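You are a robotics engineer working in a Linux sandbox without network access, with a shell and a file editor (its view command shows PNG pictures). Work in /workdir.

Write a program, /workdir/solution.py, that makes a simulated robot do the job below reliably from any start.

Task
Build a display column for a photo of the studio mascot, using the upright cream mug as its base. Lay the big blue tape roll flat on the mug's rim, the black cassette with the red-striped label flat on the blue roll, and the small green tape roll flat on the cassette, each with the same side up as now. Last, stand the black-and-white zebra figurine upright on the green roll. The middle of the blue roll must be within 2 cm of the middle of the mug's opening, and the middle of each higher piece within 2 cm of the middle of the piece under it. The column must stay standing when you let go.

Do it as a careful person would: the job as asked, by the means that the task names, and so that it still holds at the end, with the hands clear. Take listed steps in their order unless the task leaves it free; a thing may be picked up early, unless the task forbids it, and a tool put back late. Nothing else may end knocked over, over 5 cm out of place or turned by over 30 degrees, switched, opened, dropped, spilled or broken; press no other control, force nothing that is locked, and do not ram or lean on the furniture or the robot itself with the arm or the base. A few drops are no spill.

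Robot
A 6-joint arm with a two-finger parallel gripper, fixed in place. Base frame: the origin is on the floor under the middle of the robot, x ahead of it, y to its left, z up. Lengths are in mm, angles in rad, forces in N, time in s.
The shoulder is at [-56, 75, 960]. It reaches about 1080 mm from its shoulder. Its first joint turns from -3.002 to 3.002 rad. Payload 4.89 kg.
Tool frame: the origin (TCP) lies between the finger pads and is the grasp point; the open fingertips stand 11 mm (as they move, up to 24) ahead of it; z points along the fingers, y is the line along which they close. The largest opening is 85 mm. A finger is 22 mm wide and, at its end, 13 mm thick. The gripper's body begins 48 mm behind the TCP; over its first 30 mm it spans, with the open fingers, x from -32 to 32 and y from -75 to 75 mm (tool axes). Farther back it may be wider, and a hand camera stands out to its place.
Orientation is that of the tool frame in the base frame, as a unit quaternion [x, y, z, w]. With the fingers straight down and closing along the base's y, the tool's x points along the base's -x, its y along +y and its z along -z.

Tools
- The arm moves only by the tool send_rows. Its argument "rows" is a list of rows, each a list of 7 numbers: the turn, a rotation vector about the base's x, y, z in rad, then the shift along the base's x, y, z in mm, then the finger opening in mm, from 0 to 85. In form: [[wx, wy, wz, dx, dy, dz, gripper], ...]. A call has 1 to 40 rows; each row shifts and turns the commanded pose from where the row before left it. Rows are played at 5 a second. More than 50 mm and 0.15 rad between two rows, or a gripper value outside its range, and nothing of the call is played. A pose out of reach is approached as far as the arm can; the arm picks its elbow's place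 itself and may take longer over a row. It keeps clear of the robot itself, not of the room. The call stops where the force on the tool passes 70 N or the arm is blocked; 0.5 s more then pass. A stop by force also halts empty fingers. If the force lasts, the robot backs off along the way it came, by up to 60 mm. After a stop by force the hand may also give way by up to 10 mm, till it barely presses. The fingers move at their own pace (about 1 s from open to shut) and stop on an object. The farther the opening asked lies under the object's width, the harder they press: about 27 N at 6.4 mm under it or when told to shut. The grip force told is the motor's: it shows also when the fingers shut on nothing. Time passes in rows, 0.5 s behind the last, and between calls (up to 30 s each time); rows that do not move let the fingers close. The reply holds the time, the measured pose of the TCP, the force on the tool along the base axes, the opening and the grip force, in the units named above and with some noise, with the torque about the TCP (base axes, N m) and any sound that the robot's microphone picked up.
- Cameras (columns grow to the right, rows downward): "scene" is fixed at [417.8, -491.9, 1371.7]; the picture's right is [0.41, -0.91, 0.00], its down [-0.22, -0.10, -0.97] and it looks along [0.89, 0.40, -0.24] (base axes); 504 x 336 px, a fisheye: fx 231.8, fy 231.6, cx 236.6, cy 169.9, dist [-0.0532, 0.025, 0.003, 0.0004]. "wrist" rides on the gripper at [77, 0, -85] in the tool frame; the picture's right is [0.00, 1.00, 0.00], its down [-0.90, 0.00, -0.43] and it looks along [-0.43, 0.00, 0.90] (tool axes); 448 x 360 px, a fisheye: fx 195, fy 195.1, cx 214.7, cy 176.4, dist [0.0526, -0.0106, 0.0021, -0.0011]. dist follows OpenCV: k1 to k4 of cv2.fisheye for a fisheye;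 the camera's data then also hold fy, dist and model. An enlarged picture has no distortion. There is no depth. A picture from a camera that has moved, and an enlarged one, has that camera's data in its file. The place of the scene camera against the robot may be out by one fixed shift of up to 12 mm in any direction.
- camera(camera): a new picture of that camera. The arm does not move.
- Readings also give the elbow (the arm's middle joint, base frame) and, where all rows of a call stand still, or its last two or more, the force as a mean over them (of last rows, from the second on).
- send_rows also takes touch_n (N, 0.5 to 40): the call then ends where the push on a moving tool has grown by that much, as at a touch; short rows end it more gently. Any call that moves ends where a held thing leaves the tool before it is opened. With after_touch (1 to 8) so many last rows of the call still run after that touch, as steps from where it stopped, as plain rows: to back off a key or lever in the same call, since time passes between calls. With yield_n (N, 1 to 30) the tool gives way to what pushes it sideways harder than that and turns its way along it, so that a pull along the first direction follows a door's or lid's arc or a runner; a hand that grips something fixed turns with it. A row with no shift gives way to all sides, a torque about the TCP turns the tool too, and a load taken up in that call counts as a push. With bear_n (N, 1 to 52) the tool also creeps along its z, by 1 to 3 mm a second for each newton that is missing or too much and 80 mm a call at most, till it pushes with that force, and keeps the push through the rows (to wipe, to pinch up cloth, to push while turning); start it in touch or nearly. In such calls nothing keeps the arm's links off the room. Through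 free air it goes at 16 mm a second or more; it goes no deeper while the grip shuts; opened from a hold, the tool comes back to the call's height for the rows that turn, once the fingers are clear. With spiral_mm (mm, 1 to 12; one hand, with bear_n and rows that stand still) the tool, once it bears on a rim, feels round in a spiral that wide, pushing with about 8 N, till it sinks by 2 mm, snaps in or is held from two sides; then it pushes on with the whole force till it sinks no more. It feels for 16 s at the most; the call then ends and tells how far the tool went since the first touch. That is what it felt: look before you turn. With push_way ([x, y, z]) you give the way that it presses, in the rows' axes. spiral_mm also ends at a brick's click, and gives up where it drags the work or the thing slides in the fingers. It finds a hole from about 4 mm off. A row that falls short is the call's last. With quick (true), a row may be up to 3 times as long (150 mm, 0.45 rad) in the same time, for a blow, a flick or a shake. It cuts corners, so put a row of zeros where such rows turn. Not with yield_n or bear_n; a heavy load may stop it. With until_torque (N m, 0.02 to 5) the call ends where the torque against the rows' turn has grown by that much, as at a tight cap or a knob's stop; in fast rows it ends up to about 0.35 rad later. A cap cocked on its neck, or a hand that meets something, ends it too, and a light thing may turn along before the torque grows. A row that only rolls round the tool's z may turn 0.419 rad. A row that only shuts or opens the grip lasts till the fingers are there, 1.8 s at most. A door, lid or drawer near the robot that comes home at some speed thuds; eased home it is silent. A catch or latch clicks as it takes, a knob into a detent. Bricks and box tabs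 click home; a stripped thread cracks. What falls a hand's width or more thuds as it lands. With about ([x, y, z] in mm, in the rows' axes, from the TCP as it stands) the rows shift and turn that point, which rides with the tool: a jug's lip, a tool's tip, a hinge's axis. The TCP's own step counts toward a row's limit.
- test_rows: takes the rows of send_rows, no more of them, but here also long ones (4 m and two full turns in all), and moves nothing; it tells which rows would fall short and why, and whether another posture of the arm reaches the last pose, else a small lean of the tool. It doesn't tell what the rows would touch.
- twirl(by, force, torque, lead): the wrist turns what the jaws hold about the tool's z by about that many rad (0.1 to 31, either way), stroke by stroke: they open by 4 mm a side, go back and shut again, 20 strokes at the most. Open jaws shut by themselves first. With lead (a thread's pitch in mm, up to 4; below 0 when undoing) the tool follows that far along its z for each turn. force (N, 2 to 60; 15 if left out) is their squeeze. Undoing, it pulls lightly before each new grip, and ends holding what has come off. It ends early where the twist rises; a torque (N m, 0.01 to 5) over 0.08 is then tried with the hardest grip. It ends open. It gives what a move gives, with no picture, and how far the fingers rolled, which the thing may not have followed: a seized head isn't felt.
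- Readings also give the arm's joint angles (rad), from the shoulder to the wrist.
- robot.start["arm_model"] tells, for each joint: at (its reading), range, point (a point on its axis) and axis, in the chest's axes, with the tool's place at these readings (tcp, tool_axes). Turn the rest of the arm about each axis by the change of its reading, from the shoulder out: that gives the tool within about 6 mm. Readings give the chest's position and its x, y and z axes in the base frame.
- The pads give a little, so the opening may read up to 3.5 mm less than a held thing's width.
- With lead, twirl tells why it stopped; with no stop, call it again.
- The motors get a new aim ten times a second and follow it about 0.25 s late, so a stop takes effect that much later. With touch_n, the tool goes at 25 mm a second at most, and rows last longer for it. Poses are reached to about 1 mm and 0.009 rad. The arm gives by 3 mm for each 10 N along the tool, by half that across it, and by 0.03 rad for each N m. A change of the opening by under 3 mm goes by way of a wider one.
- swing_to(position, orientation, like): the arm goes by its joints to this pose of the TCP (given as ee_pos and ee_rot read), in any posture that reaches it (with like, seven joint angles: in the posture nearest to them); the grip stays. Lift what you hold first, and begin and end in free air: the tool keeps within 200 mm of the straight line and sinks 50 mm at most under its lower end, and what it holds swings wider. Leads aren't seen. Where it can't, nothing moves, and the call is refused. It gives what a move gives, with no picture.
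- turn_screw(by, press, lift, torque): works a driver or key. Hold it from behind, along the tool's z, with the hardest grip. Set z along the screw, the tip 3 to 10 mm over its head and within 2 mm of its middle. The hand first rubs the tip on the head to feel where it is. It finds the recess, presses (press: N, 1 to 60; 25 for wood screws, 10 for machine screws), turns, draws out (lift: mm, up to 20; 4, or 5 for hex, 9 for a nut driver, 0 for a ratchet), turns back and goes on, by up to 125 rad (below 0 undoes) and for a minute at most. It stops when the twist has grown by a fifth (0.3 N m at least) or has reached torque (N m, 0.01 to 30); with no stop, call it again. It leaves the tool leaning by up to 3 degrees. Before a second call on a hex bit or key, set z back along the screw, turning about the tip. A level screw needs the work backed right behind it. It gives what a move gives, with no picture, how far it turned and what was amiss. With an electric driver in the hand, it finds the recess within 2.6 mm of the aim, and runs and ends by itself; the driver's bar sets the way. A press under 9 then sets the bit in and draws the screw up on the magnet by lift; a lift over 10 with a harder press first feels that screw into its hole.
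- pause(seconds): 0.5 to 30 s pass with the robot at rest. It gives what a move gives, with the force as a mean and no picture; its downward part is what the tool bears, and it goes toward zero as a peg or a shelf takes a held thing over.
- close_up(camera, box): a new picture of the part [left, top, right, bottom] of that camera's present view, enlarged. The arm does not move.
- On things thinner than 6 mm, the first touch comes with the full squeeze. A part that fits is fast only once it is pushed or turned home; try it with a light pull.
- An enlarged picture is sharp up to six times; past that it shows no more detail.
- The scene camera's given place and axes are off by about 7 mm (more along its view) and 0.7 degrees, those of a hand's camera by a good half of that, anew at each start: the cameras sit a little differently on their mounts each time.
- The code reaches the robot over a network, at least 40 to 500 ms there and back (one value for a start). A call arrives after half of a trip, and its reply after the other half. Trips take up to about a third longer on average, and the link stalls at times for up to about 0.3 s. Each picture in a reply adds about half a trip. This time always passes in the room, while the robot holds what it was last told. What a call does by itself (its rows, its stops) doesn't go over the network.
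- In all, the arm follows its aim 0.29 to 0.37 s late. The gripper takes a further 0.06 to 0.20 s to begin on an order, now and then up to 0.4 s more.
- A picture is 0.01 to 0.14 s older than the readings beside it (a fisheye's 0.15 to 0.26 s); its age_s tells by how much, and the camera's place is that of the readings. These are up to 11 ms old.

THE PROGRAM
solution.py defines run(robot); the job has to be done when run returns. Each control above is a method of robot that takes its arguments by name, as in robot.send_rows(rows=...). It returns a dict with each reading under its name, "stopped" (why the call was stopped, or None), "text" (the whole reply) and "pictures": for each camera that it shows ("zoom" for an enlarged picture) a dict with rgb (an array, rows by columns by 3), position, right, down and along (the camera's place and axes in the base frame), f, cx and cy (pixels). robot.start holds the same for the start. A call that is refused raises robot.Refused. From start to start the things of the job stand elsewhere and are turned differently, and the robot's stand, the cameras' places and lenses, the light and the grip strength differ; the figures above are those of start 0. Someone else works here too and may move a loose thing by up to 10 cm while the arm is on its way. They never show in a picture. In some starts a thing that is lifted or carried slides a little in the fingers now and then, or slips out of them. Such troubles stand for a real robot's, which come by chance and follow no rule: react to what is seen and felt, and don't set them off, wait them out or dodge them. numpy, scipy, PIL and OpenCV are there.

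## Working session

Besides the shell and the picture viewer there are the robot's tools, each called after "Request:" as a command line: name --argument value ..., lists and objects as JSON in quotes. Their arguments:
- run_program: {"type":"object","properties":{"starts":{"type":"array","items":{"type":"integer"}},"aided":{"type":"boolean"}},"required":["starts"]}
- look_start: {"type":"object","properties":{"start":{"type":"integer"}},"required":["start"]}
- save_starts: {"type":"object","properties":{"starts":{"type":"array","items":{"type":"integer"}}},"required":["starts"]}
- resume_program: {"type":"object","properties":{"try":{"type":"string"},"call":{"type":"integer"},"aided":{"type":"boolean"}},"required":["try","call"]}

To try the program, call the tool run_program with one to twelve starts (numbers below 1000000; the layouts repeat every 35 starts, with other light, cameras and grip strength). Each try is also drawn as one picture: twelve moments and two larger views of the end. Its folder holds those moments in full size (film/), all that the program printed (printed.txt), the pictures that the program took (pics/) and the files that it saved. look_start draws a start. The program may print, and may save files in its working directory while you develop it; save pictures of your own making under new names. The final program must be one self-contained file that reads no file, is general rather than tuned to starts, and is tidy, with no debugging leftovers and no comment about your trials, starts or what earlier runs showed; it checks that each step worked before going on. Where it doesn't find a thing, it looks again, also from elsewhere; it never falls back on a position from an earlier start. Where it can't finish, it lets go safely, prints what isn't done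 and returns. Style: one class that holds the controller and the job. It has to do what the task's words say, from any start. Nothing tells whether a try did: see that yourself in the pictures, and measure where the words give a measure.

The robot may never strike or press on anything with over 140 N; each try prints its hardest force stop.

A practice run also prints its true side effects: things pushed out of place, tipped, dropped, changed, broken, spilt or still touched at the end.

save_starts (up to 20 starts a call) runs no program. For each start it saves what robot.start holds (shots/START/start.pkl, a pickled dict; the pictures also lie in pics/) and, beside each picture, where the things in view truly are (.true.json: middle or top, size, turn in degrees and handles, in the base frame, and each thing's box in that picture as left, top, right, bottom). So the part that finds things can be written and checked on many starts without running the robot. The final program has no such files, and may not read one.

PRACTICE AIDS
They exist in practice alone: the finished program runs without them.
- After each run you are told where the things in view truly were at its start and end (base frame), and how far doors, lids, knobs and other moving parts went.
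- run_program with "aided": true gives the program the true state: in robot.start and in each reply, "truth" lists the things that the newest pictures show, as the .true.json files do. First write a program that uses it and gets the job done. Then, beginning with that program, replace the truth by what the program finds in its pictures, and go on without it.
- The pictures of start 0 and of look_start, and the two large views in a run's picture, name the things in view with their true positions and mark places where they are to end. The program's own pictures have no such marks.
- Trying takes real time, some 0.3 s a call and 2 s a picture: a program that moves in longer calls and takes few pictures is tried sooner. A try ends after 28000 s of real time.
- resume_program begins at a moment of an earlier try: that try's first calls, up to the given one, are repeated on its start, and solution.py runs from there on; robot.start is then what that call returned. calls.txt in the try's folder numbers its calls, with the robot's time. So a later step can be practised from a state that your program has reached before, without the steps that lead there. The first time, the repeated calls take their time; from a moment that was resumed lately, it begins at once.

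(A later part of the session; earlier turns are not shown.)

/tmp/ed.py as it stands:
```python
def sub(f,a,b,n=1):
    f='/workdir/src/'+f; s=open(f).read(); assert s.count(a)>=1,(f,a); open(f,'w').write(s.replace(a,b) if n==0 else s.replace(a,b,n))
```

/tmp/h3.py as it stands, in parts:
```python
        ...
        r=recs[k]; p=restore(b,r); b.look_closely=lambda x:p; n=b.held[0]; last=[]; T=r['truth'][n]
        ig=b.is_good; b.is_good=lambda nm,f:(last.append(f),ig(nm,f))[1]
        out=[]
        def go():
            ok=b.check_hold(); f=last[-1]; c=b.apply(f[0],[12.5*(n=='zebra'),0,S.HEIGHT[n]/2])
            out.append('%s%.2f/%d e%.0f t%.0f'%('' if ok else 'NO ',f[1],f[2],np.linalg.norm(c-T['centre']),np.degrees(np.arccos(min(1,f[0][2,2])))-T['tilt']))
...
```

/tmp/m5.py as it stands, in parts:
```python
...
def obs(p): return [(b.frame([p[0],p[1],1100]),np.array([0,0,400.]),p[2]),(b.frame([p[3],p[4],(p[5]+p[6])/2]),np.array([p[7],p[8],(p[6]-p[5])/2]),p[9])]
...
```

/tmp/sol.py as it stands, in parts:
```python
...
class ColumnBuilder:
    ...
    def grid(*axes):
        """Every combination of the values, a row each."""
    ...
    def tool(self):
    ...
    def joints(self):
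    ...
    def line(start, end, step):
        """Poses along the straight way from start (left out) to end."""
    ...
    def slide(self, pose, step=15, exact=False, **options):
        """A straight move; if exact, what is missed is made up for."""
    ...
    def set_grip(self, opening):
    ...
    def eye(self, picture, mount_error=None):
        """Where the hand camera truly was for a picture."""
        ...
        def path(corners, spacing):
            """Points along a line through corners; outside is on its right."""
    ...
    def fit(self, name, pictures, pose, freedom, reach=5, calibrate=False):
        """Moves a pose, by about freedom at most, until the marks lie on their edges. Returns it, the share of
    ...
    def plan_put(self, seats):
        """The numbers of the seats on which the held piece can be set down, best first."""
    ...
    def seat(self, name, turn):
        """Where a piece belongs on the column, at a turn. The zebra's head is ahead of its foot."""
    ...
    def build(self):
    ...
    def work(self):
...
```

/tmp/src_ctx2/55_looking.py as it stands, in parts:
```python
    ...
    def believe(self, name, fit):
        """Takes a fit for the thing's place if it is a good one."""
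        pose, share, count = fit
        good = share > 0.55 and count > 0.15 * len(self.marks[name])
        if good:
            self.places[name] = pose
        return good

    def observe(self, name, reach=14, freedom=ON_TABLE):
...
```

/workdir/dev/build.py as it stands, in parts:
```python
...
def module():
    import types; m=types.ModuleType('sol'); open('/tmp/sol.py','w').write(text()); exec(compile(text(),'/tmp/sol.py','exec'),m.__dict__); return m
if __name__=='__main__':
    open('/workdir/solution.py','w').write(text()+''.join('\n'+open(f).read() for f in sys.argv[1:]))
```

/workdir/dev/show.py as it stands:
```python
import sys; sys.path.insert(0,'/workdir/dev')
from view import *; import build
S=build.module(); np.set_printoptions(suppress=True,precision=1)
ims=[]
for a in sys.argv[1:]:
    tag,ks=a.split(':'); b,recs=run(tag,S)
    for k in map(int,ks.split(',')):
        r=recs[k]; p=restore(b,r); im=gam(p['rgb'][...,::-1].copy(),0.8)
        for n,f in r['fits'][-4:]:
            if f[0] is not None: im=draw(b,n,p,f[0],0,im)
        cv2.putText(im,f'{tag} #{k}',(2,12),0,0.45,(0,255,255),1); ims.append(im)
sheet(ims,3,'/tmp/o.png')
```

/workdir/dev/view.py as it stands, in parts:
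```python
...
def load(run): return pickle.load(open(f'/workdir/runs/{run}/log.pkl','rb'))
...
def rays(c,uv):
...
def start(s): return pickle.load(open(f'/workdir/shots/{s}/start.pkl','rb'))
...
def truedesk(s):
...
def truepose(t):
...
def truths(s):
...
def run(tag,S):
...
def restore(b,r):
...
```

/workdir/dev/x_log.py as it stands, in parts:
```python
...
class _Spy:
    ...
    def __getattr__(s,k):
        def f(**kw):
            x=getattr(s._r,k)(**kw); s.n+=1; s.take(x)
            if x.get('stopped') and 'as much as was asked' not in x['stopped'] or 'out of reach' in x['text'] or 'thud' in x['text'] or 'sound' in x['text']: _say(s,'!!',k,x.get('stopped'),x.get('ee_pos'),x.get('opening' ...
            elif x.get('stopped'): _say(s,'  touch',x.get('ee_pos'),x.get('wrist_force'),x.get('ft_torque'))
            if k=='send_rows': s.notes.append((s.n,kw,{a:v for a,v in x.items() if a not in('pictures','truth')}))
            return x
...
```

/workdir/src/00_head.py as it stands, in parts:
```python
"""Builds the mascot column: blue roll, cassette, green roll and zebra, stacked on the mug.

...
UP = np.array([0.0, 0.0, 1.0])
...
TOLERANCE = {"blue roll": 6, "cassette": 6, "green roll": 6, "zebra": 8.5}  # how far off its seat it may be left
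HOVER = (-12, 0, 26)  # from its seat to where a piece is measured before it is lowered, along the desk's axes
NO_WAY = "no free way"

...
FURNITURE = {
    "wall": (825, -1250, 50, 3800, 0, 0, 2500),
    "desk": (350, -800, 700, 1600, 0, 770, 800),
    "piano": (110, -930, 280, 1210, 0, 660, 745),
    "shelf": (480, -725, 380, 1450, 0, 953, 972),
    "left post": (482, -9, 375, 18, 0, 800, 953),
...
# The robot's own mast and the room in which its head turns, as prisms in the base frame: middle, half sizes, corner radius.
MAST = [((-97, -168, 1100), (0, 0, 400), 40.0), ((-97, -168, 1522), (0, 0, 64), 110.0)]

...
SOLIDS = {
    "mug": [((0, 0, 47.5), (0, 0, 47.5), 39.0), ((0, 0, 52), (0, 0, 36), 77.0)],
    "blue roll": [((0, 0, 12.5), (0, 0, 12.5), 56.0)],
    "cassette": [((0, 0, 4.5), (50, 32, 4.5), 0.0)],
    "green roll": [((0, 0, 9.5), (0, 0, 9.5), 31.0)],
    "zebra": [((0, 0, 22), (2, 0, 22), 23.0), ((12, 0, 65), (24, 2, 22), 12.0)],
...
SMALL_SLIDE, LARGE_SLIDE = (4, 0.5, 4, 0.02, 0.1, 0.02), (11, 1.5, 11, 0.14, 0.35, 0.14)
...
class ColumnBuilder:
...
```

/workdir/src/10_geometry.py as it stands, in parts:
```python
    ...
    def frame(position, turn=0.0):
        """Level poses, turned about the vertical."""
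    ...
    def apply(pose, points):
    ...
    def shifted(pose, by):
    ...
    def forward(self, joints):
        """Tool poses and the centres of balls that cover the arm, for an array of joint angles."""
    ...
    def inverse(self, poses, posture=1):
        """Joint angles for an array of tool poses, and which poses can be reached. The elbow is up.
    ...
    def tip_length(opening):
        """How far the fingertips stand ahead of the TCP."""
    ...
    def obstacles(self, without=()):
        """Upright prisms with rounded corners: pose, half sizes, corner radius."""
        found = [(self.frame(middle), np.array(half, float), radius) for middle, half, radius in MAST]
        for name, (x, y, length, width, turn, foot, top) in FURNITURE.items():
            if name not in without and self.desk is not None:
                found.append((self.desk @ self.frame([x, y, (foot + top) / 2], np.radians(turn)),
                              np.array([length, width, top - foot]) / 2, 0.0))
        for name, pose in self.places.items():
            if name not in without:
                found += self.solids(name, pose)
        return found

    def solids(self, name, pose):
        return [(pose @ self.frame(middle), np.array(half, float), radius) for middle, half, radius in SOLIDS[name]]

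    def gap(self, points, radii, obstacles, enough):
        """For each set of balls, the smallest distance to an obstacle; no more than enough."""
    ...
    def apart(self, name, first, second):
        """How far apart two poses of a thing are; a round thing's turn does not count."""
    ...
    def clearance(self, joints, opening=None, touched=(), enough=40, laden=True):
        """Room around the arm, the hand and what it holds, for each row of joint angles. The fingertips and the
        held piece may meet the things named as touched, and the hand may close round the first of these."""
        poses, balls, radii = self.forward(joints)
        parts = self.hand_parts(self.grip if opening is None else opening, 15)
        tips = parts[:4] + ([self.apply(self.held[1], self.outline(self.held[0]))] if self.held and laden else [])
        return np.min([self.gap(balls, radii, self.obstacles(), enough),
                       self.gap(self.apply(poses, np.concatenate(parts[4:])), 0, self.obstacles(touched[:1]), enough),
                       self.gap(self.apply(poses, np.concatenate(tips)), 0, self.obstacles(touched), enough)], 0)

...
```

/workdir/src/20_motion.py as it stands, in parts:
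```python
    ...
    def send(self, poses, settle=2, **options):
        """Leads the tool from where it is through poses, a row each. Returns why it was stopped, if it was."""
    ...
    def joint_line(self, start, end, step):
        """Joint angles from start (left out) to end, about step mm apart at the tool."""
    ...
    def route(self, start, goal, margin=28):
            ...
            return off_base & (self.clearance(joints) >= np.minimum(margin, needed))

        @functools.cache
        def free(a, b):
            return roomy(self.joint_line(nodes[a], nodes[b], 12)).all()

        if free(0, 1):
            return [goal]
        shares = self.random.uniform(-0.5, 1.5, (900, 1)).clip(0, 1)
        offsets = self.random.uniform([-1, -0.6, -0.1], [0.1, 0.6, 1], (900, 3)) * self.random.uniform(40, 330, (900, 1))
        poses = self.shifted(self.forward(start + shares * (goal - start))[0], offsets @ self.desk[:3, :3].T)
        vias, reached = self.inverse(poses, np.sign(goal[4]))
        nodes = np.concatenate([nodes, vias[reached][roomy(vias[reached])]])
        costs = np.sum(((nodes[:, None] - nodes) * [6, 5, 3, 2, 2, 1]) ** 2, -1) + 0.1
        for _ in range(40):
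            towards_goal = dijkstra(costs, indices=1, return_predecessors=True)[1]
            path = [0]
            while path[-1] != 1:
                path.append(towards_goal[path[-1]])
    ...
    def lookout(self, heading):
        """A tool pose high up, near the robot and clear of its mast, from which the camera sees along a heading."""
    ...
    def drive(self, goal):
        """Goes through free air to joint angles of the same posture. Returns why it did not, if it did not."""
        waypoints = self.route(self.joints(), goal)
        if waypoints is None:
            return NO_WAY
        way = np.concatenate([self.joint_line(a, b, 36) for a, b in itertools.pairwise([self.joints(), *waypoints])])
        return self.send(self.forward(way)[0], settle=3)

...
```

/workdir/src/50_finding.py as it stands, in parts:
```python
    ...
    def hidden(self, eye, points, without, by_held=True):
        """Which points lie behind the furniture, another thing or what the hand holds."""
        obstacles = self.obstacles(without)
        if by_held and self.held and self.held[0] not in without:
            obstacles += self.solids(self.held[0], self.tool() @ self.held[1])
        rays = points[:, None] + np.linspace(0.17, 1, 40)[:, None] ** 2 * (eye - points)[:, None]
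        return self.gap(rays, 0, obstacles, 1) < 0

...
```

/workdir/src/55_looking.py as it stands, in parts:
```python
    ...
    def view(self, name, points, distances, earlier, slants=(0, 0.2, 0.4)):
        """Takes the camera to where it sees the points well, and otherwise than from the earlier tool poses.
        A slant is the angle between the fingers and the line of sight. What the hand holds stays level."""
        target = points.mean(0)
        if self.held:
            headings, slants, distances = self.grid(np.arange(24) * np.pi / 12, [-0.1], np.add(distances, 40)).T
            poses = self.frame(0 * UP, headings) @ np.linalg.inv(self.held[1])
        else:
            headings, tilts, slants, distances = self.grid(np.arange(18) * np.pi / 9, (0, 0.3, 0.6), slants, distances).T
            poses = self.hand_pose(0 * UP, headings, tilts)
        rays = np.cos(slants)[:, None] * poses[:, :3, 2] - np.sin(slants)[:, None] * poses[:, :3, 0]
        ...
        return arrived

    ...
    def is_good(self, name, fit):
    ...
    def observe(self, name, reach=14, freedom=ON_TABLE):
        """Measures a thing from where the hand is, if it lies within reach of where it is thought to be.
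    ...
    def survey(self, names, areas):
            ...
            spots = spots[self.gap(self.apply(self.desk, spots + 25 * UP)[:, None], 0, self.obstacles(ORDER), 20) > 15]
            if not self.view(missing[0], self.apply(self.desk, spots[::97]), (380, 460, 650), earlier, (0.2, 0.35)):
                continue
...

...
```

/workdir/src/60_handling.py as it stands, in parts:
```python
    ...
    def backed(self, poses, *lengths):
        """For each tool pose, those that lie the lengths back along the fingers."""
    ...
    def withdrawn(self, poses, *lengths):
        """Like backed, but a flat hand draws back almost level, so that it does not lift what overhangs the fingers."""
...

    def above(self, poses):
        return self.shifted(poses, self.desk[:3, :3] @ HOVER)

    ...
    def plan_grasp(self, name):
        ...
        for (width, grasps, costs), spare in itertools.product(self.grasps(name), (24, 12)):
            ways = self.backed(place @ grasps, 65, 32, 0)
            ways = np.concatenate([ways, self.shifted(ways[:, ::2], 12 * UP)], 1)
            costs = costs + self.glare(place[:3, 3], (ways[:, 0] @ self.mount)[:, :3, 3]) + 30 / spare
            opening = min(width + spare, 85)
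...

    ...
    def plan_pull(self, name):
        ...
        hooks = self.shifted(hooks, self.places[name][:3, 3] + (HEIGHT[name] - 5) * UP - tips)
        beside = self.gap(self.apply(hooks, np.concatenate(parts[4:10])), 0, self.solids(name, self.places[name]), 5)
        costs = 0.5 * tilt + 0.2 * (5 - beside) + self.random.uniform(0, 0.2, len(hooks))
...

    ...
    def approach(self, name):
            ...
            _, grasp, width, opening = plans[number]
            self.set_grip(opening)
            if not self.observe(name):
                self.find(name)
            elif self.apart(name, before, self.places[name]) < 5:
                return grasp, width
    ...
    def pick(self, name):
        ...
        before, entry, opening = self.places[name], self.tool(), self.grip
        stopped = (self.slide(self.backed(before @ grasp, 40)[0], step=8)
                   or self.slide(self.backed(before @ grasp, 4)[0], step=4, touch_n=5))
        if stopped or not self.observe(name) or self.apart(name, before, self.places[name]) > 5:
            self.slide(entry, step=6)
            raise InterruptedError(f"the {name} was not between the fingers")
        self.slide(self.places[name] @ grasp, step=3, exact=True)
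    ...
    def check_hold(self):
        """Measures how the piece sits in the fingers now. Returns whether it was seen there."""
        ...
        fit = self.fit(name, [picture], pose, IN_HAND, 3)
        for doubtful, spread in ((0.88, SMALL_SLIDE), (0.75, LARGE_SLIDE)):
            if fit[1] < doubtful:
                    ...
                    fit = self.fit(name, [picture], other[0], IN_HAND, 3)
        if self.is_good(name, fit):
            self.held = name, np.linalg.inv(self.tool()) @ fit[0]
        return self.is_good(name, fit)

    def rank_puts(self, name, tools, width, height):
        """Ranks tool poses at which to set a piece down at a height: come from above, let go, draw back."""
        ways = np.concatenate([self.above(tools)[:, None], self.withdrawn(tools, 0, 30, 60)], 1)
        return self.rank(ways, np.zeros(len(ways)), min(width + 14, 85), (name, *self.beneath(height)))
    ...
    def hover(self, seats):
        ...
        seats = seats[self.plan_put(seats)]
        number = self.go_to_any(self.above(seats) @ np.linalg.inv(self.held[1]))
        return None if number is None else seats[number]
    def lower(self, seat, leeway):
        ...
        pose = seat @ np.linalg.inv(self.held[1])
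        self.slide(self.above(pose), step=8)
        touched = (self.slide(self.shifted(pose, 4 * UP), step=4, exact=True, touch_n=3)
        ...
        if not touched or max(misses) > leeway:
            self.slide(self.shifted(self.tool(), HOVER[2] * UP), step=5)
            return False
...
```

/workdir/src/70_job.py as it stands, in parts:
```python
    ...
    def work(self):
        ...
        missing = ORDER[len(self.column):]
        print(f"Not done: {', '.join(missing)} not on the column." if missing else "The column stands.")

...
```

```bash
cd /workdir/dev; python3 - <<'E'
from view import *; import build
S=build.module()
b,recs=run('023_start17',S)
for k,r in enumerate(recs):
    if r['call']>128: restore(b,r); print(k,r['call'],np.round(b.joints(),2),np.round(np.linalg.solve(b.desk,b.tool())[:3,3]),[(n,round(f[1],2),f[2]) for n,f in r['fits']])
E
python3 show.py 023_start12:48,51,52 023_start17:46,47,48
```

```text
46 130 [-1.08  0.9   0.72  1.53  2.16  1.74] [ 163. -110.  993.] [('zebra', np.float64(0.0), 0)]
47 131 [-1.08  0.9   0.72  1.53  2.16  1.74] [ 163. -110.  993.] [('zebra', np.float64(0.05), 5)]
48 132 [-1.08  0.9   0.72  1.53  2.16  1.74] [ 163. -110.  993.] [('zebra', np.float64(0.13), 4)]
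49 133 [-1.08  0.9   0.72  1.53  2.16  1.74] [ 163. -110.  993.] [('zebra', 0.0, 0)]
50 134 [-1.08  0.9   0.72  1.53  2.16  1.74] [ 163. -110.  993.] [('zebra', np.float64(0.23), 19)]
51 135 [-1.08  0.9   0.72  1.53  2.16  1.74] [ 163. -110.  993.] [('zebra', np.float64(0.08), 2)]
52 137 [-1.56  0.82  0.58  1.41  1.57 -1.91] [ 249. -345. 1071.] [('zebra', np.float64(0.09), 5)]
53 138 [-1.56  0.82  0.58  1.41  1.57 -1.91] [ 249. -345. 1071.] [('zebra', np.float64(0.12), 8)]
54 139 [-1.56  0.82  0.58  1.41  1.57 -1.91] [ 249. -345. 1071.] [('zebra', np.float64(0.15), 11)]
55 140 [-1.56  0.82  0.58  1.41  1.57 -1.91] [ 249. -345. 1071.] [('zebra', np.float64(0.47), 14)]
56 141 [-1.56  0.82  0.58  1.41  1.57 -1.91] [ 249. -345. 1071.] [('zebra', 0.0, 0)]
57 142 [-1.56  0.82  0.58  1.41  1.57 -1.91] [ 249. -345. 1071.] [('zebra', 0.0, 0)]
58 144 [-1.49  0.8   0.59  1.39  1.57  2.69] [ 229. -296. 1085.] [('zebra', 0.0, 0)]
59 145 [-1.49  0.8   0.59  1.39  1.57  2.69] [ 229. -296. 1085.] [('zebra', np.float64(0.14), 19)]
60 146 [-1.49  0.8   0.59  1.39  1.57  2.69] [ 229. -296. 1085.] [('zebra', np.float64(0.07), 2)]
61 147 [-1.49  0.8   0.59  1.39  1.57  2.69] [ 229. -296. 1085.] [('zebra', np.float64(0.14), 15)]
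62 148 [-1.49  0.8   0.59  1.39  1.57  2.69] [ 229. -296. 1085.] [('zebra', np.float64(0.5), 6)]
63 149 [-1.49  0.8   0.59  1.39  1.57  2.69] [ 229. -296. 1085.] [('zebra', 0.0, 0)]
```

View /tmp/o.png

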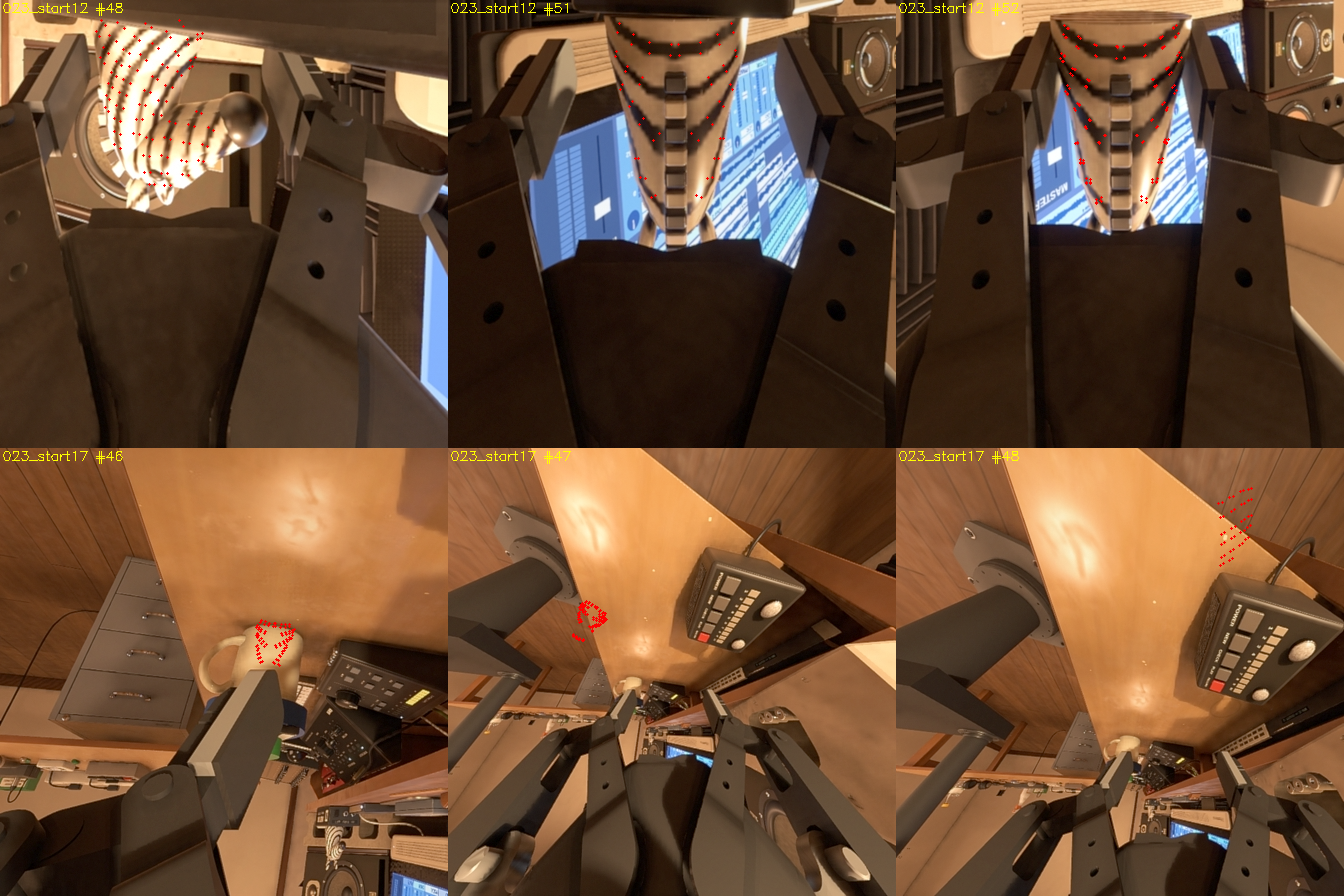

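```bash
cd /workdir && python3 - <<'E'
import sys; sys.path.insert(0,'/tmp')
from ed import sub
sub('00_head.py','MAST = [((-97, -168, 1100), (0, 0, 400), 40.0), ((-97, -168, 1522), (0, 0, 64), 110.0)]','MAST = [((-97, -168, 1100), (0, 0, 400), 28.0), ((-97, -168, 1525), (0, 0, 53), 96.0)]')
sub('10_geometry.py','''        found = [(self.frame(middle), np.array(half, float), radius) for middle, half, radius in MAST]
        for name, (x, y, length, width, turn, foot, top) in FURNITURE.items():
            if name not in without and self.desk is not None:
                found.append((self.desk @ self.frame([x, y, (foot + top) / 2], np.radians(turn)),
                              np.array([length, width, top - foot]) / 2, 0.0))
''','''        found = [(self.desk @ self.frame([x, y, (foot + top) / 2], np.radians(turn)),
                  np.array([length, width, top - foot]) / 2, 0.0)
                 for name, (x, y, length, width, turn, foot, top) in FURNITURE.items() if name not in without]
''')
sub('50_finding.py','obstacles = self.obstacles(without)\n','obstacles = self.obstacles(without) if self.desk is not None else []\n')
sub('10_geometry.py','found += self.solids(name, pose)','found += self.prisms(SOLIDS[name], pose)')
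sub('10_geometry.py','''    def solids(self, name, pose):
        return [(pose @ self.frame(middle), np.array(half, float), radius) for middle, half, radius in SOLIDS[name]]''','''    def prisms(self, solids, pose):
        return [(pose @ self.frame(middle), np.array(half, float), radius) for middle, half, radius in solids]''')
sub('50_finding.py','self.solids(self.held[0], ','self.prisms(SOLIDS[self.held[0]], ')
sub('60_handling.py','''        beside = self.gap(self.apply(hooks, np.concatenate(parts[4:10])), 0, self.solids(name, self.places[name]), 5)''','''        roll = self.prisms(SOLIDS[name], self.places[name])
        beside = self.gap(self.apply(hooks, np.concatenate(parts[4:10])), 0, roll, 5)''')
sub('10_geometry.py','''        held piece may meet the things named as touched, and the hand may close round the first of these."""''','''        held piece may meet the things named as touched, and the hand may close round the first of these.
        Room to the mast counts threefold, since the robot keeps clear of that by itself."""''')
sub('10_geometry.py','''        return np.min([self.gap(balls, radii, self.obstacles(), enough),
''','''        return np.min([3 * self.gap(balls, radii.max(), self.prisms(MAST, np.eye(4)), enough),
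                       self.gap(balls, radii, self.obstacles(), enough),
''')
sub('20_motion.py','''        shares = self.random.uniform(-0.5, 1.5, (900, 1)).clip(0, 1)
        offsets = self.random.uniform([-1, -0.6, -0.1], [0.1, 0.6, 1], (900, 3)) * self.random.uniform(40, 330, (900, 1))
''','''        count = 1200
        shares = self.random.uniform(-0.5, 1.5, (count, 1)).clip(0, 1).repeat(6, 1)
        shares[::3, 0] = self.random.uniform(0, 1, count // 3)
        offsets = self.random.uniform(30, 330, (count, 1)) * self.random.uniform([-1, -0.6, -0.1], [0.1, 0.6, 1], (count, 3))
''')
sub('60_handling.py','self.apart(name, before, self.places[name]) < 5:','self.apart(name, before, self.places[name]) < 7:')
sub('60_handling.py','self.apart(name, before, self.places[name]) > 5:','self.apart(name, before, self.places[name]) > 7:')
E
cd dev; cat > dry.py <<'E'
import sys,time,types; sys.path.insert(0,'/workdir/dev')
from view import *; import build
S=build.module(); np.set_printoptions(suppress=True,precision=2)
class Fake:
    Refused=KeyError
    def __init__(s,st): s.start=st; s.t=0; s.calls=0; s.low=99
    def put(s,P,post,op):
        j=s.b.inverse(P,post)[0]
        return {'ee_pos':P[:3,3],'ee_rot':Rot.from_matrix(P[:3,:3]).as_quat(),'joint angles':np.insert(j,2,0),'opening':op,'stopped':None,'text':'','wrist_force':[0,0,0]}
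    def send_rows(s,rows,**k):
        b=s.b; P=b.tool(); s.t+=len(rows)/5+.7; s.calls+=1
        for r in rows:
            assert np.linalg.norm(r[3:6])<=50 and np.linalg.norm(r[:3])<=.15,r
            P[:3,:3]=Rot.from_rotvec(r[:3]).as_matrix()@P[:3,:3]; P[:3,3]+=r[3:6]
        x=s.put(P,np.sign(b.joints()[4]),max(b.grip,s.w))
        if k.get('touch_n')==2.5 and b.held: x=s.put(b.shifted(b.tool(),-4*S.UP),np.sign(b.joints()[4]),max(b.grip,s.w)); x['stopped']='touch'
        return x
    def swing_to(s,position,orientation,like):
        P=np.eye(4); P[:3,:3]=Rot.from_quat(orientation).as_matrix(); P[:3,3]=position; return s.put(P,np.sign(like[5]),s.b.grip)
def dry(s,move=None):
    R=Fake(start(s)); b=S.ColumnBuilder(R); R.b=b; R.w=0; D=truedesk(s); T=truths(s); T['zebra']=D@b.frame([328,-1077,1013],np.radians(68)); T.setdefault('green roll',D@b.frame([350,-250,800]))
    if move: move(b,D,T)
    log=[]
    def find_desk(): b.send(b.forward(b.joint_line(b.joints(),b.inverse(b.lookout(np.arctan2(*(T['blue roll'][:3,3]-b.base)[1::-1])))[0],36))[0]); b.desk=D
    def scan(names,spots):
        inside=lambda n:np.linalg.norm(b.apply(D,spots)-T[n][:3,3],axis=1).min()<12
        if 'zebra' in names: log.append('scan%d'%np.linalg.norm((b.tool()@b.mount-T['zebra'])[:3,3]))
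        return {n:(T[n],.9*inside(n),99) for n in names}
    b.find_desk=find_desk; b.scan=scan; b.observe=lambda *a:True; b.check_hold=b.column_stayed=lambda:True; b.fit=lambda n,p,pose,*a,**k:(pose,1,99)
    def approach(n,_f=b.approach):
        g,w=_f(n); R.w=w; z=g[:3,2]
        log.append('%s t%.0f'%(n[:4],np.degrees(np.arccos(-z[2])))+(' w%d h%.0f d%.0f'%(w,np.degrees(np.arctan2(-g[0,1],g[1,1])),b.tip_length(44)+(g[:3,3]-[0,0,16])@z) if n=='zebra' else '')); return g,w
    def route(*a,_f=b.route):
        r=_f(*a)
        if r is None: log.append('NOROUTE')
        return r
    def pull(n,_f=b.pull_out): R.w=0; log.append('pull'); _f(n)
    b.approach=approach; b.route=route; b.pull_out=pull
    S.print=lambda x:log.append(x[:60]) if 'Not done' not in x else 0
    t=time.time(); b.work(); print(s,*log,'sim%d cpu%d'%(R.t,time.time()-t),sep=' | ',flush=True); return b
if __name__=='__main__':
    for s in map(int,sys.argv[1:]): dry(s)
E
cat > /tmp/m8.py <<'E'
exec(open('/tmp/m5.py').read().split('def obs(p)')[0])
for s in C:
    g=lambda J:b.gap(b.forward(J)[1],68,b.prisms(S.MAST,np.eye(4)),100)
    print(np.percentile(g(C[s]),[0,5,25,50,75,90,95,100]))
E
python3 /tmp/m8.py; export OMP_NUM_THREADS=1 OPENBLAS_NUM_THREADS=1; python3 dry.py 17 12 21 & python3 dry.py 25 4 19; wait
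```

```text
23 153 1894
12 151 1967
[-30.6 -28.2 -15.2  -5.2  -0.3   5.5   7.   13. ]
[-50.7 -48.3 -16.   -4.8  -0.    4.4   7.   16.5]
25 | blue t0 | cass t6 | pull | gree t6 | scan401 | zebr t65 w44 h-75 d12 | The column stands. | sim266 cpu18
17 | blue t0 | cass t0 | pull | gree t0 | scan401 | zebr t65 w44 h-75 d12 | The column stands. | sim229 cpu22
4 | blue t0 | cass t11 | pull | gree t0 | scan396 | zebr t65 w44 h-65 d12 | The column stands. | sim227 cpu20
12 | blue t0 | cass t0 | pull | gree t0 | scan399 | NOROUTE | NOROUTE | zebr t65 w44 h-10 d12 | The column stands. | sim262 cpu19
19 | blue t0 | cass t0 | pull | gree t0 | scan391 | zebr t65 w44 h-100 d7 | The column stands. | sim247 cpu17
21 | blue t0 | cass t0 | pull | gree t0 | scan400 | zebr t72 w44 h-120 d5 | The column stands. | sim249 cpu18/tmp/sol.py:778: RuntimeWarning: invalid value encountered in arccos
  costs = np.abs(np.arccos(-rays[:, 2]) - steep) + 1.5 * self.glare(target, eyes) + distances / 400
```

```bash
cd /workdir && python3 - <<'E'
import sys; sys.path.insert(0,'/tmp')
from ed import sub
sub('55_looking.py','np.abs(np.arccos(-rays[:, 2]) - steep)','np.abs(np.arccos(np.clip(-rays[:, 2], -1, 1)) - steep)')
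sub('60_handling.py','''        for doubtful, spread in ((0.88, SMALL_SLIDE), (0.75, LARGE_SLIDE)):''','''        for doubtful, spread in ((0.76 if name == "zebra" else 0.88, SMALL_SLIDE), (0.72, LARGE_SLIDE)):''')
sub('60_handling.py','''        if self.is_good(name, fit):
            self.held = name, np.linalg.inv(self.tool()) @ fit[0]
        return self.is_good(name, fit)
''','''        pose, share, count = fit
        if share < 0.65 or count < 20:
            return False
        self.held = name, np.linalg.inv(self.tool()) @ pose
        return True
''')
E
cd dev; sed -i 's/ig=b.is_good; b.is_good=lambda nm,f:(last.append(f),ig(nm,f))\[1\]/ig=b.is_good/' /tmp/h3.py; python3 - <<'E'
s=open('/tmp/h3.py').read()
s=s.replace("ok=b.check_hold(); f=last[-1];","ok=b.check_hold(); f=b.fit(n,[p],b.tool()@b.held[1],S.IN_HAND*.01,3);")
open('/tmp/h3.py','w').write(s)
E
export OMP_NUM_THREADS=1 OPENBLAS_NUM_THREADS=1; (python3 /tmp/h3.py zebra 020_start9 023_start12 023_start32; python3 dry.py $(seq 0 2 34)) > /tmp/d0.txt 2>&1 & python3 dry.py $(seq 1 2 34) > /tmp/d1.txt 2>&1; wait; grep _start /tmp/d0.txt; cat /tmp/d0.txt /tmp/d1.txt | grep -v _start | sort -n | sed 's/The column stands./OK/; s/Stopped: the hand cannot reach the zebra/FAR/'; python3 -c "
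from view import *
print(np.round(start(0)['arm_model']['range'],2))"
```

```text
020_start9 48 0.81/46 e0 t1 | 0.81/47 e1 t1 | 0.84/48 e3 t2
020_start9 50 0.84/48 e1 t-0 | 0.84/47 e1 t-1 | 0.77/48 e7 t1
020_start9 52 0.82/46 e1 t0 | 0.89/50 e5 t7 | 0.82/42 e11 t13
023_start12 52 0.83/30 e1 t0 | 0.84/26 e4 t3 | 0.78/31 e5 t5
023_start12 55 0.85/29 e2 t1 | 0.95/36 e3 t2 | 0.94/31 e3 t2
023_start12 60 0.91/78 e0 t1 | 0.93/80 e1 t0 | 0.91/78 e0 t1
023_start32 44 0.93/76 e1 t1 | 0.93/76 e1 t1 | 0.94/77 e1 t1
023_start32 46 0.94/77 e1 t-1 | 0.94/77 e1 t-1 | 0.88/69 e10 t1
023_start32 48 0.95/78 e1 t-1 | 0.95/78 e1 t-0 | 0.95/78 e1 t-0
0 | blue t0 | cass t0 | pull | gree t0 | scan391 | zebr t65 w44 h-65 d12 | OK | sim252 cpu20
1 | blue t0 | cass t0 | pull | gree t0 | scan670 | FAR, 1269 mm from the s | sim179 cpu16
2 | blue t0 | cass t0 | pull | gree t0 | scan480 | FAR, 1175 mm from the s | sim182 cpu17
3 | blue t0 | cass t0 | gree t23 | scan399 | zebr t0 w34 h0 d-24 | OK | sim198 cpu14
4 | blue t0 | cass t11 | pull | gree t0 | scan396 | zebr t65 w44 h-65 d12 | OK | sim227 cpu20
5 | blue t0 | cass t6 | Trying again: held like that, the cassette could not be set  | cass t23 | Trying again: held like that, the cassette could not be set  | cass t23 | Trying again: held like that, the cassette could not be set  | cass t23 | Trying again: held like that, the cassette could not be set  | cass t23 | Trying again: held like that, the cassette could not be set  | cass t23 | Trying again: held like that, the cassette could not be set  | cass t23 | Trying again: held like that, the cassette could not be set  | cass t23 | Trying again: held like that, the cassette could not be set  | cass t23 | Trying again: held like that, the cassette could not be set  | cass t23 | Trying again: held like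 that, the cassette could not be set  | cass t23 | Trying again: held like that, the cassette could not be set  | cass t23 | Trying again: held like that, the cassette could not be set  | cass t23 | Stopped: held like that, the cassette could not be set on th | sim605 cpu46
6 | blue t0 | cass t17 | pull | gree t0 | scan1035 | scan827 | scan736 | Stopped: the zebra was not found. | sim197 cpu14
7 | blue t0 | cass t0 | gree t0 | scan399 | zebr t65 w44 h-65 d12 | OK | sim192 cpu16
8 | blue t0 | cass t0 | pull | gree t0 | scan396 | FAR, 1142 mm from the s | sim206 cpu14
9 | blue t0 | cass t0 | pull | gree t0 | scan397 | zebr t65 w44 h-65 d12 | OK | sim222 cpu20
10 | blue t0 | cass t0 | gree t34 | scan401 | zebr t0 w34 h0 d-24 | OK | sim206 cpu13
11 | blue t0 | cass t0 | gree t29 | scan399 | zebr t0 w34 h0 d-24 | OK | sim203 cpu15
12 | blue t0 | cass t0 | pull | gree t0 | scan399 | NOROUTE | NOROUTE | zebr t65 w44 h-10 d12 | OK | sim262 cpu19
13 | blue t0 | cass t0 | pull | gree t0 | scan670 | FAR, 1269 mm from the s | sim186 cpu17
14 | blue t0 | cass t0 | gree t0 | scan401 | zebr t0 w34 h0 d-24 | OK | sim196 cpu15
15 | blue t0 | cass t0 | pull | gree t0 | scan397 | zebr t65 w44 h-65 d12 | OK | sim216 cpu19
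16 | blue t0 | cass t0 | gree t23 | scan401 | zebr t9 w34 h180 d-24 | OK | sim191 cpu17
17 | blue t0 | cass t0 | pull | gree t0 | scan401 | zebr t65 w44 h-75 d12 | OK | sim229 cpu20
18 | blue t0 | cass t0 | gree t40 | scan401 | zebr t65 w44 h-65 d12 | OK | sim196 cpu14
19 | blue t0 | cass t0 | pull | gree t0 | scan391 | zebr t65 w44 h-100 d7 | OK | sim247 cpu19
20 | blue t0 | cass t0 | gree t0 | scan390 | zebr t0 w34 h0 d-24 | OK | sim196 cpu17
21 | blue t0 | cass t0 | pull | gree t0 | scan400 | zebr t72 w44 h-120 d5 | OK | sim249 cpu20
22 | blue t0 | cass t0 | pull | gree t0 | scan852 | scan669 | scan799 | Stopped: the zebra was not found. | sim197 cpu15
23 | blue t0 | cass t0 | pull | gree t6 | scan400 | zebr t65 w44 h-65 d12 | OK | sim254 cpu22
24 | blue t0 | cass t0 | gree t6 | scan399 | zebr t26 w34 h0 d-21 | OK | sim195 cpu14
25 | blue t0 | cass t6 | pull | gree t6 | scan401 | zebr t65 w44 h-75 d12 | OK | sim266 cpu17
26 | blue t0 | cass t0 | gree t17 | scan401 | zebr t0 w34 h0 d-24 | OK | sim201 cpu15
27 | blue t0 | cass t0 | pull | gree t0 | scan393 | zebr t65 w44 h-90 d12 | OK | sim258 cpu19
28 | blue t0 | cass t0 | gree t0 | scan399 | zebr t0 w34 h0 d-24 | OK | sim197 cpu14
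29 | blue t0 | cass t0 | pull | gree t0 | scan1045 | scan618 | scan823 | Stopped: the zebra was not found. | sim190 cpu18
30 | blue t0 | cass t0 | pull | gree t0 | scan400 | zebr t65 w44 h-65 d12 | OK | sim252 cpu21
31 | blue t0 | cass t0 | gree t23 | scan399 | zebr t9 w34 h180 d-24 | OK | sim194 cpu19
32 | blue t0 | cass t0 | gree t40 | scan400 | zebr t0 w34 h0 d-24 | OK | sim199 cpu14
33 | blue t0 | cass t0 | pull | gree t0 | scan396 | zebr t65 w44 h-65 d12 | OK | sim218 cpu22
34 | blue t0 | cass t0 | pull | gree t0 | scan398 | zebr t65 w44 h-65 d12 | OK | sim257 cpu22
[[-2.97  2.97]
 [-1.66  1.95]
 [ 0.    0.  ]
 [ 0.03  2.86]
 [-1.15  4.76]
 [-2.97  2.97]
 [-3.05  3.05]]
```

```bash
cd /workdir/dev; cat > /tmp/d5.py <<'E'
import sys; sys.path.insert(0,'/workdir/dev')
from dry import *
def mv(b,D,T):
    def low(seat,lee,_f=b.lower):
        n=b.held[0]; k=len(b.plan_put(seat[None])); r=_f(seat,lee)
        if n=='cassette':
            print('lower',k,r,np.linalg.solve(D,seat)[:3,3])
            if b.held: print(np.linalg.solve(seat,b.tool()@b.held[1]))
            if seat[2,3]<801: raise RuntimeError('x')
        return r
    def hov(seats,_f=b.hover):
        r=_f(seats); print('hover',b.held[0],len(b.plan_put(seats)),r is not None); return r
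    b.lower=low; b.hover=hov; print({n:np.linalg.solve(D,p)[:3,3] for n,p in T.items()})
dry(5,mv)
E
python3 /tmp/d5.py 2>&1 | head -30
```

```text
{'blue roll': array([  89.05, -340.22,  800.  ]), 'mug': array([ 255.83, -359.31,  800.  ]), 'cassette': array([  77.73, -152.13,  800.  ]), 'green roll': array([ 261.58, -248.29,  800.  ]), 'zebra': array([  328., -1077.,  1013.])}
hover blue roll 18 True
hover cassette 0 False
hover cassette 120 True
lower 1 True [  93.36 -180.    800.  ]
5 | blue t0 | cass t6 | Stopped: x. | sim113 cpu10
```

```bash
cd /workdir && python3 - <<'E'
import sys; sys.path.insert(0,'/tmp')
from ed import sub
sub('00_head.py','''HOVER = (-12, 0, 26)  # from its seat to where a piece is measured before it is lowered, along the desk's axes
''','''HOVER = {"blue roll": 14, "cassette": 14, "green roll": 14, "zebra": 28}  # how far over its seat it is measured again
''')
sub('60_handling.py','''    def above(self, poses):
        return self.shifted(poses, self.desk[:3, :3] @ HOVER)''','''    def above(self, name, poses):
        """Where a piece waits before it is lowered: higher up, and a little farther from the shelf."""
        return self.shifted(poses, self.desk[:3, :3] @ [-12, 0, HOVER[name]])''')
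sub('60_handling.py','self.above(tools)','self.above(name, tools)')
sub('60_handling.py','self.above(seats)','self.above(self.held[0], seats)')
sub('60_handling.py','self.above(pose)','self.above(name, pose)')
sub('60_handling.py','HOVER[2] * UP','HOVER[name] * UP')
sub('55_looking.py','(380, 460, 650)','(380, 460, 650, 900)')
E
cd dev; cat > moved.py <<'E'
import sys; sys.path.insert(0,'/workdir/dev')
from view import *
np.set_printoptions(suppress=True,precision=0)
for tag in sys.argv[1:]:
  for d in sorted(glob.glob(f'/workdir/runs/{tag}*')):
    try: st,recs=pickle.load(open(d+'/log.pkl','rb'))
    except: continue
    s=int(d.split('start')[1]); D=np.linalg.inv(truedesk(s)); first={}; touched=set()
    for k,r in enumerate(recs):
        if r['held']: touched.add(r['held'][0])
        if r['grip']==0 and not r['held'] and len(r['column'])==3: touched.add('green roll')
        for n,t in r['truth'].items():
            P=truepose(t)
            if n in first and n not in touched and np.linalg.norm((P-first[n])[:3,3])>6:
                print(d.split('/')[-1],k,n,'col',len(r['column']),(D@first[n])[:3,3],'->',(D@P)[:3,3],'tilt',t['tilt'],'dyaw',np.degrees(np.arctan2(*(np.linalg.inv(first[n])@P)[1::-1,0])).round())
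            first[n]=P
E
python3 moved.py 01 02; python3 dry.py 5 29 & python3 dry.py 6 22; wait; python3 - <<'E'
from view import *
print(sorted((tuple(np.round((np.linalg.inv(truedesk(s))@truths(s)['mug'])[:2,3]).astype(int).tolist()),s) for s in range(35)))
E
```

```text
014_start28 4 zebra col 1 [  328. -1077.  1013.] -> [  328. -1077.  1027.] tilt 1 dyaw 0.0
014_start28 5 zebra col 1 [  328. -1077.  1027.] -> [  328. -1077.  1017.] tilt 1 dyaw 0.0
014_start28 11 zebra col 1 [  325. -1078.  1013.] -> [  325. -1078.  1027.] tilt 1 dyaw 0.0
014_start28 12 zebra col 1 [  325. -1078.  1027.] -> [  326. -1079.  1018.] tilt 0 dyaw 0.0
014_start28 18 zebra col 1 [  326. -1080.  1013.] -> [  326. -1080.  1029.] tilt 0 dyaw 0.0
014_start28 19 zebra col 1 [  326. -1080.  1029.] -> [  326. -1080.  1019.] tilt 0 dyaw 0.0
014_start28 20 zebra col 1 [  326. -1080.  1019.] -> [  325. -1080.  1013.] tilt 0 dyaw 1.0
014_start28 25 zebra col 1 [  325. -1080.  1013.] -> [  324. -1081.  1029.] tilt 0 dyaw 0.0
014_start28 26 zebra col 1 [  324. -1081.  1029.] -> [  325. -1081.  1017.] tilt 0 dyaw 0.0
014_start28 32 zebra col 1 [  326. -1082.  1013.] -> [  326. -1080.  1029.] tilt 0 dyaw 0.0
014_start28 33 zebra col 1 [  326. -1080.  1029.] -> [  325. -1081.  1018.] tilt 0 dyaw 0.0
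015_start0 24 cassette col 2 [  94. -133.  800.] -> [  50. -198.  800.] tilt 0 dyaw 1.0
020_start4 18 cassette col 2 [ 129. -140.  800.] -> [ 74. -67. 800.] tilt 0 dyaw -1.0
021_start12 8 blue roll col 1 [ 199. -296.  800.] -> [ 207. -216.  800.] tilt 0 dyaw -1.0
021_start17 8 blue roll col 1 [ 158. -261.  800.] -> [  97. -328.  800.] tilt 0 dyaw 0.0
021_start19 8 blue roll col 1 [ 138. -356.  800.] -> [ 198. -345.  800.] tilt 0 dyaw -1.0
021_start34 8 blue roll col 1 [  79. -361.  800.] -> [ 153. -352.  800.] tilt 0 dyaw 1.0
023_start12 48 zebra col 4 [  328. -1077.  1013.] -> [  324. -1090.  1013.] tilt 0 dyaw -12.0
023_start21 8 blue roll col 1 [  94. -355.  800.] -> [ 169. -384.  800.] tilt 0 dyaw -2.0
023_start25 25 cassette col 2 [  80. -161.  800.] -> [  44. -124.  800.] tilt 0 dyaw -1.0
6 | blue t0 | cass t17 | pull | gree t0 | scan1035 | scan827 | scan736 | Stopped: the zebra was not found. | sim195 cpu18
5 | blue t0 | cass t6 | NOROUTE | pull | gree t17 | scan401 | zebr t0 w34 h0 d-24 | The column stands. | sim230 cpu27
22 | blue t0 | cass t0 | pull | gree t0 | scan852 | scan669 | scan799 | Stopped: the zebra was not found. | sim196 cpu20
29 | blue t0 | cass t0 | pull | gree t0 | scan1045 | scan618 | scan823 | Stopped: the zebra was not found. | sim189 cpu18
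[((42, -471), 3), ((53, -516), 1), ((56, -521), 4), ((67, -465), 7), ((68, -539), 27), ((72, -473), 28), ((73, -502), 9), ((75, -452), 8), ((78, -520), 29), ((79, -560), 25), ((79, -502), 26), ((81, -485), 13), ((83, -549), 19), ((84, -496), 33), ((90, -521), 20), ((90, -487), 11), ((92, -489), 34), ((93, -492), 14), ((97, -502), 10), ((101, -537), 15), ((101, -537), 31), ((103, -497), 18), ((103, -486), 24), ((110, -537), 32), ((113, -523), 0), ((113, -515), 2), ((113, -477), 12), ((114, -446), 22), ((116, -488), 17), ((123, -530), 6), ((123, -525), 30), ((125, -538), 16), ((129, -499), 21), ((241, -392), 23), ((256, -359), 5)]
```

```bash
cd /workdir && python3 - <<'E'
import sys; sys.path.insert(0,'/tmp')
from ed import sub
sub('55_looking.py','(380, 460, 650, 900)','(380, 460, 650)')
sub('55_looking.py','''            headings, tilts, slants, distances = self.grid(np.arange(18) * np.pi / 9, (0, 0.3, 0.6), slants, distances).T
''','''            tilts = (0, 0.3, 0.6, 0.95) if name == "zebra" else (0, 0.3, 0.6)
            headings, tilts, slants, distances = self.grid(np.arange(18) * np.pi / 9, tilts, slants, distances).T
''')
sub('60_handling.py','''            ways = self.backed(place @ grasps, 65, 32, 0)
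            ways = np.concatenate([ways, self.shifted(ways[:, ::2], 12 * UP)], 1)
''','''            ways = np.concatenate([self.backed(place @ grasps, 65), self.withdrawn(place @ grasps, 46, 23, 0)], 1)
            ways = np.concatenate([ways, self.shifted(ways[:, ::3], 12 * UP)], 1)
''')
sub('60_handling.py','''        stopped = (self.slide(self.backed(before @ grasp, 40)[0], step=8)
                   or self.slide(self.backed(before @ grasp, 4)[0], step=4, touch_n=5))
        if stopped or not self.observe(name) or self.apart(name, before, self.places[name]) > 7:
            self.slide(entry, step=6)
''','''        near, ready = self.withdrawn(before @ grasp, 46, 4)
        retreat = self.line(near, entry, 6)
        stopped = self.slide(near, step=8) or self.slide(ready, step=4, touch_n=5)
        if stopped or not self.observe(name) or self.apart(name, before, self.places[name]) > 7:
            self.send([*self.line(self.tool(), near, 6), *retreat])
''')
sub('60_handling.py','''            self.set_grip(opening)
            self.slide(entry, step=6)
''','''            self.set_grip(opening)
            self.send([*self.line(self.tool(), near, 6), *retreat])
''')
E
cd dev; export OMP_NUM_THREADS=1 OPENBLAS_NUM_THREADS=1; python3 dry.py 6 19 21 27 & python3 dry.py 22 29 12 17; wait; python3 build.py x_log.py
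```

```text
6 | blue t0 | cass t17 | pull | gree t0 | scan403 | Stopped: the hand cannot reach the zebra, 1289 mm from the s | sim184 cpu18
22 | blue t0 | cass t0 | pull | gree t0 | scan483 | Stopped: the hand cannot reach the zebra, 1369 mm from the s | sim183 cpu18
19 | blue t0 | cass t0 | pull | gree t0 | scan391 | zebr t65 w44 h-100 d7 | The column stands. | sim245 cpu19
29 | blue t0 | cass t0 | pull | gree t0 | scan482 | Stopped: the hand cannot reach the zebra, 1308 mm from the s | sim176 cpu19
21 | blue t0 | cass t0 | pull | gree t0 | scan400 | zebr t72 w44 h-120 d5 | The column stands. | sim248 cpu21
12 | blue t0 | cass t0 | pull | gree t0 | scan399 | NOROUTE | NOROUTE | zebr t65 w44 h-10 d12 | The column stands. | sim260 cpu22
27 | blue t0 | cass t0 | pull | gree t0 | scan393 | zebr t65 w44 h-90 d12 | The column stands. | sim256 cpu21
17 | blue t0 | cass t0 | pull | gree t0 | scan401 | zebr t65 w44 h-75 d12 | The column stands. | sim227 cpu25
```

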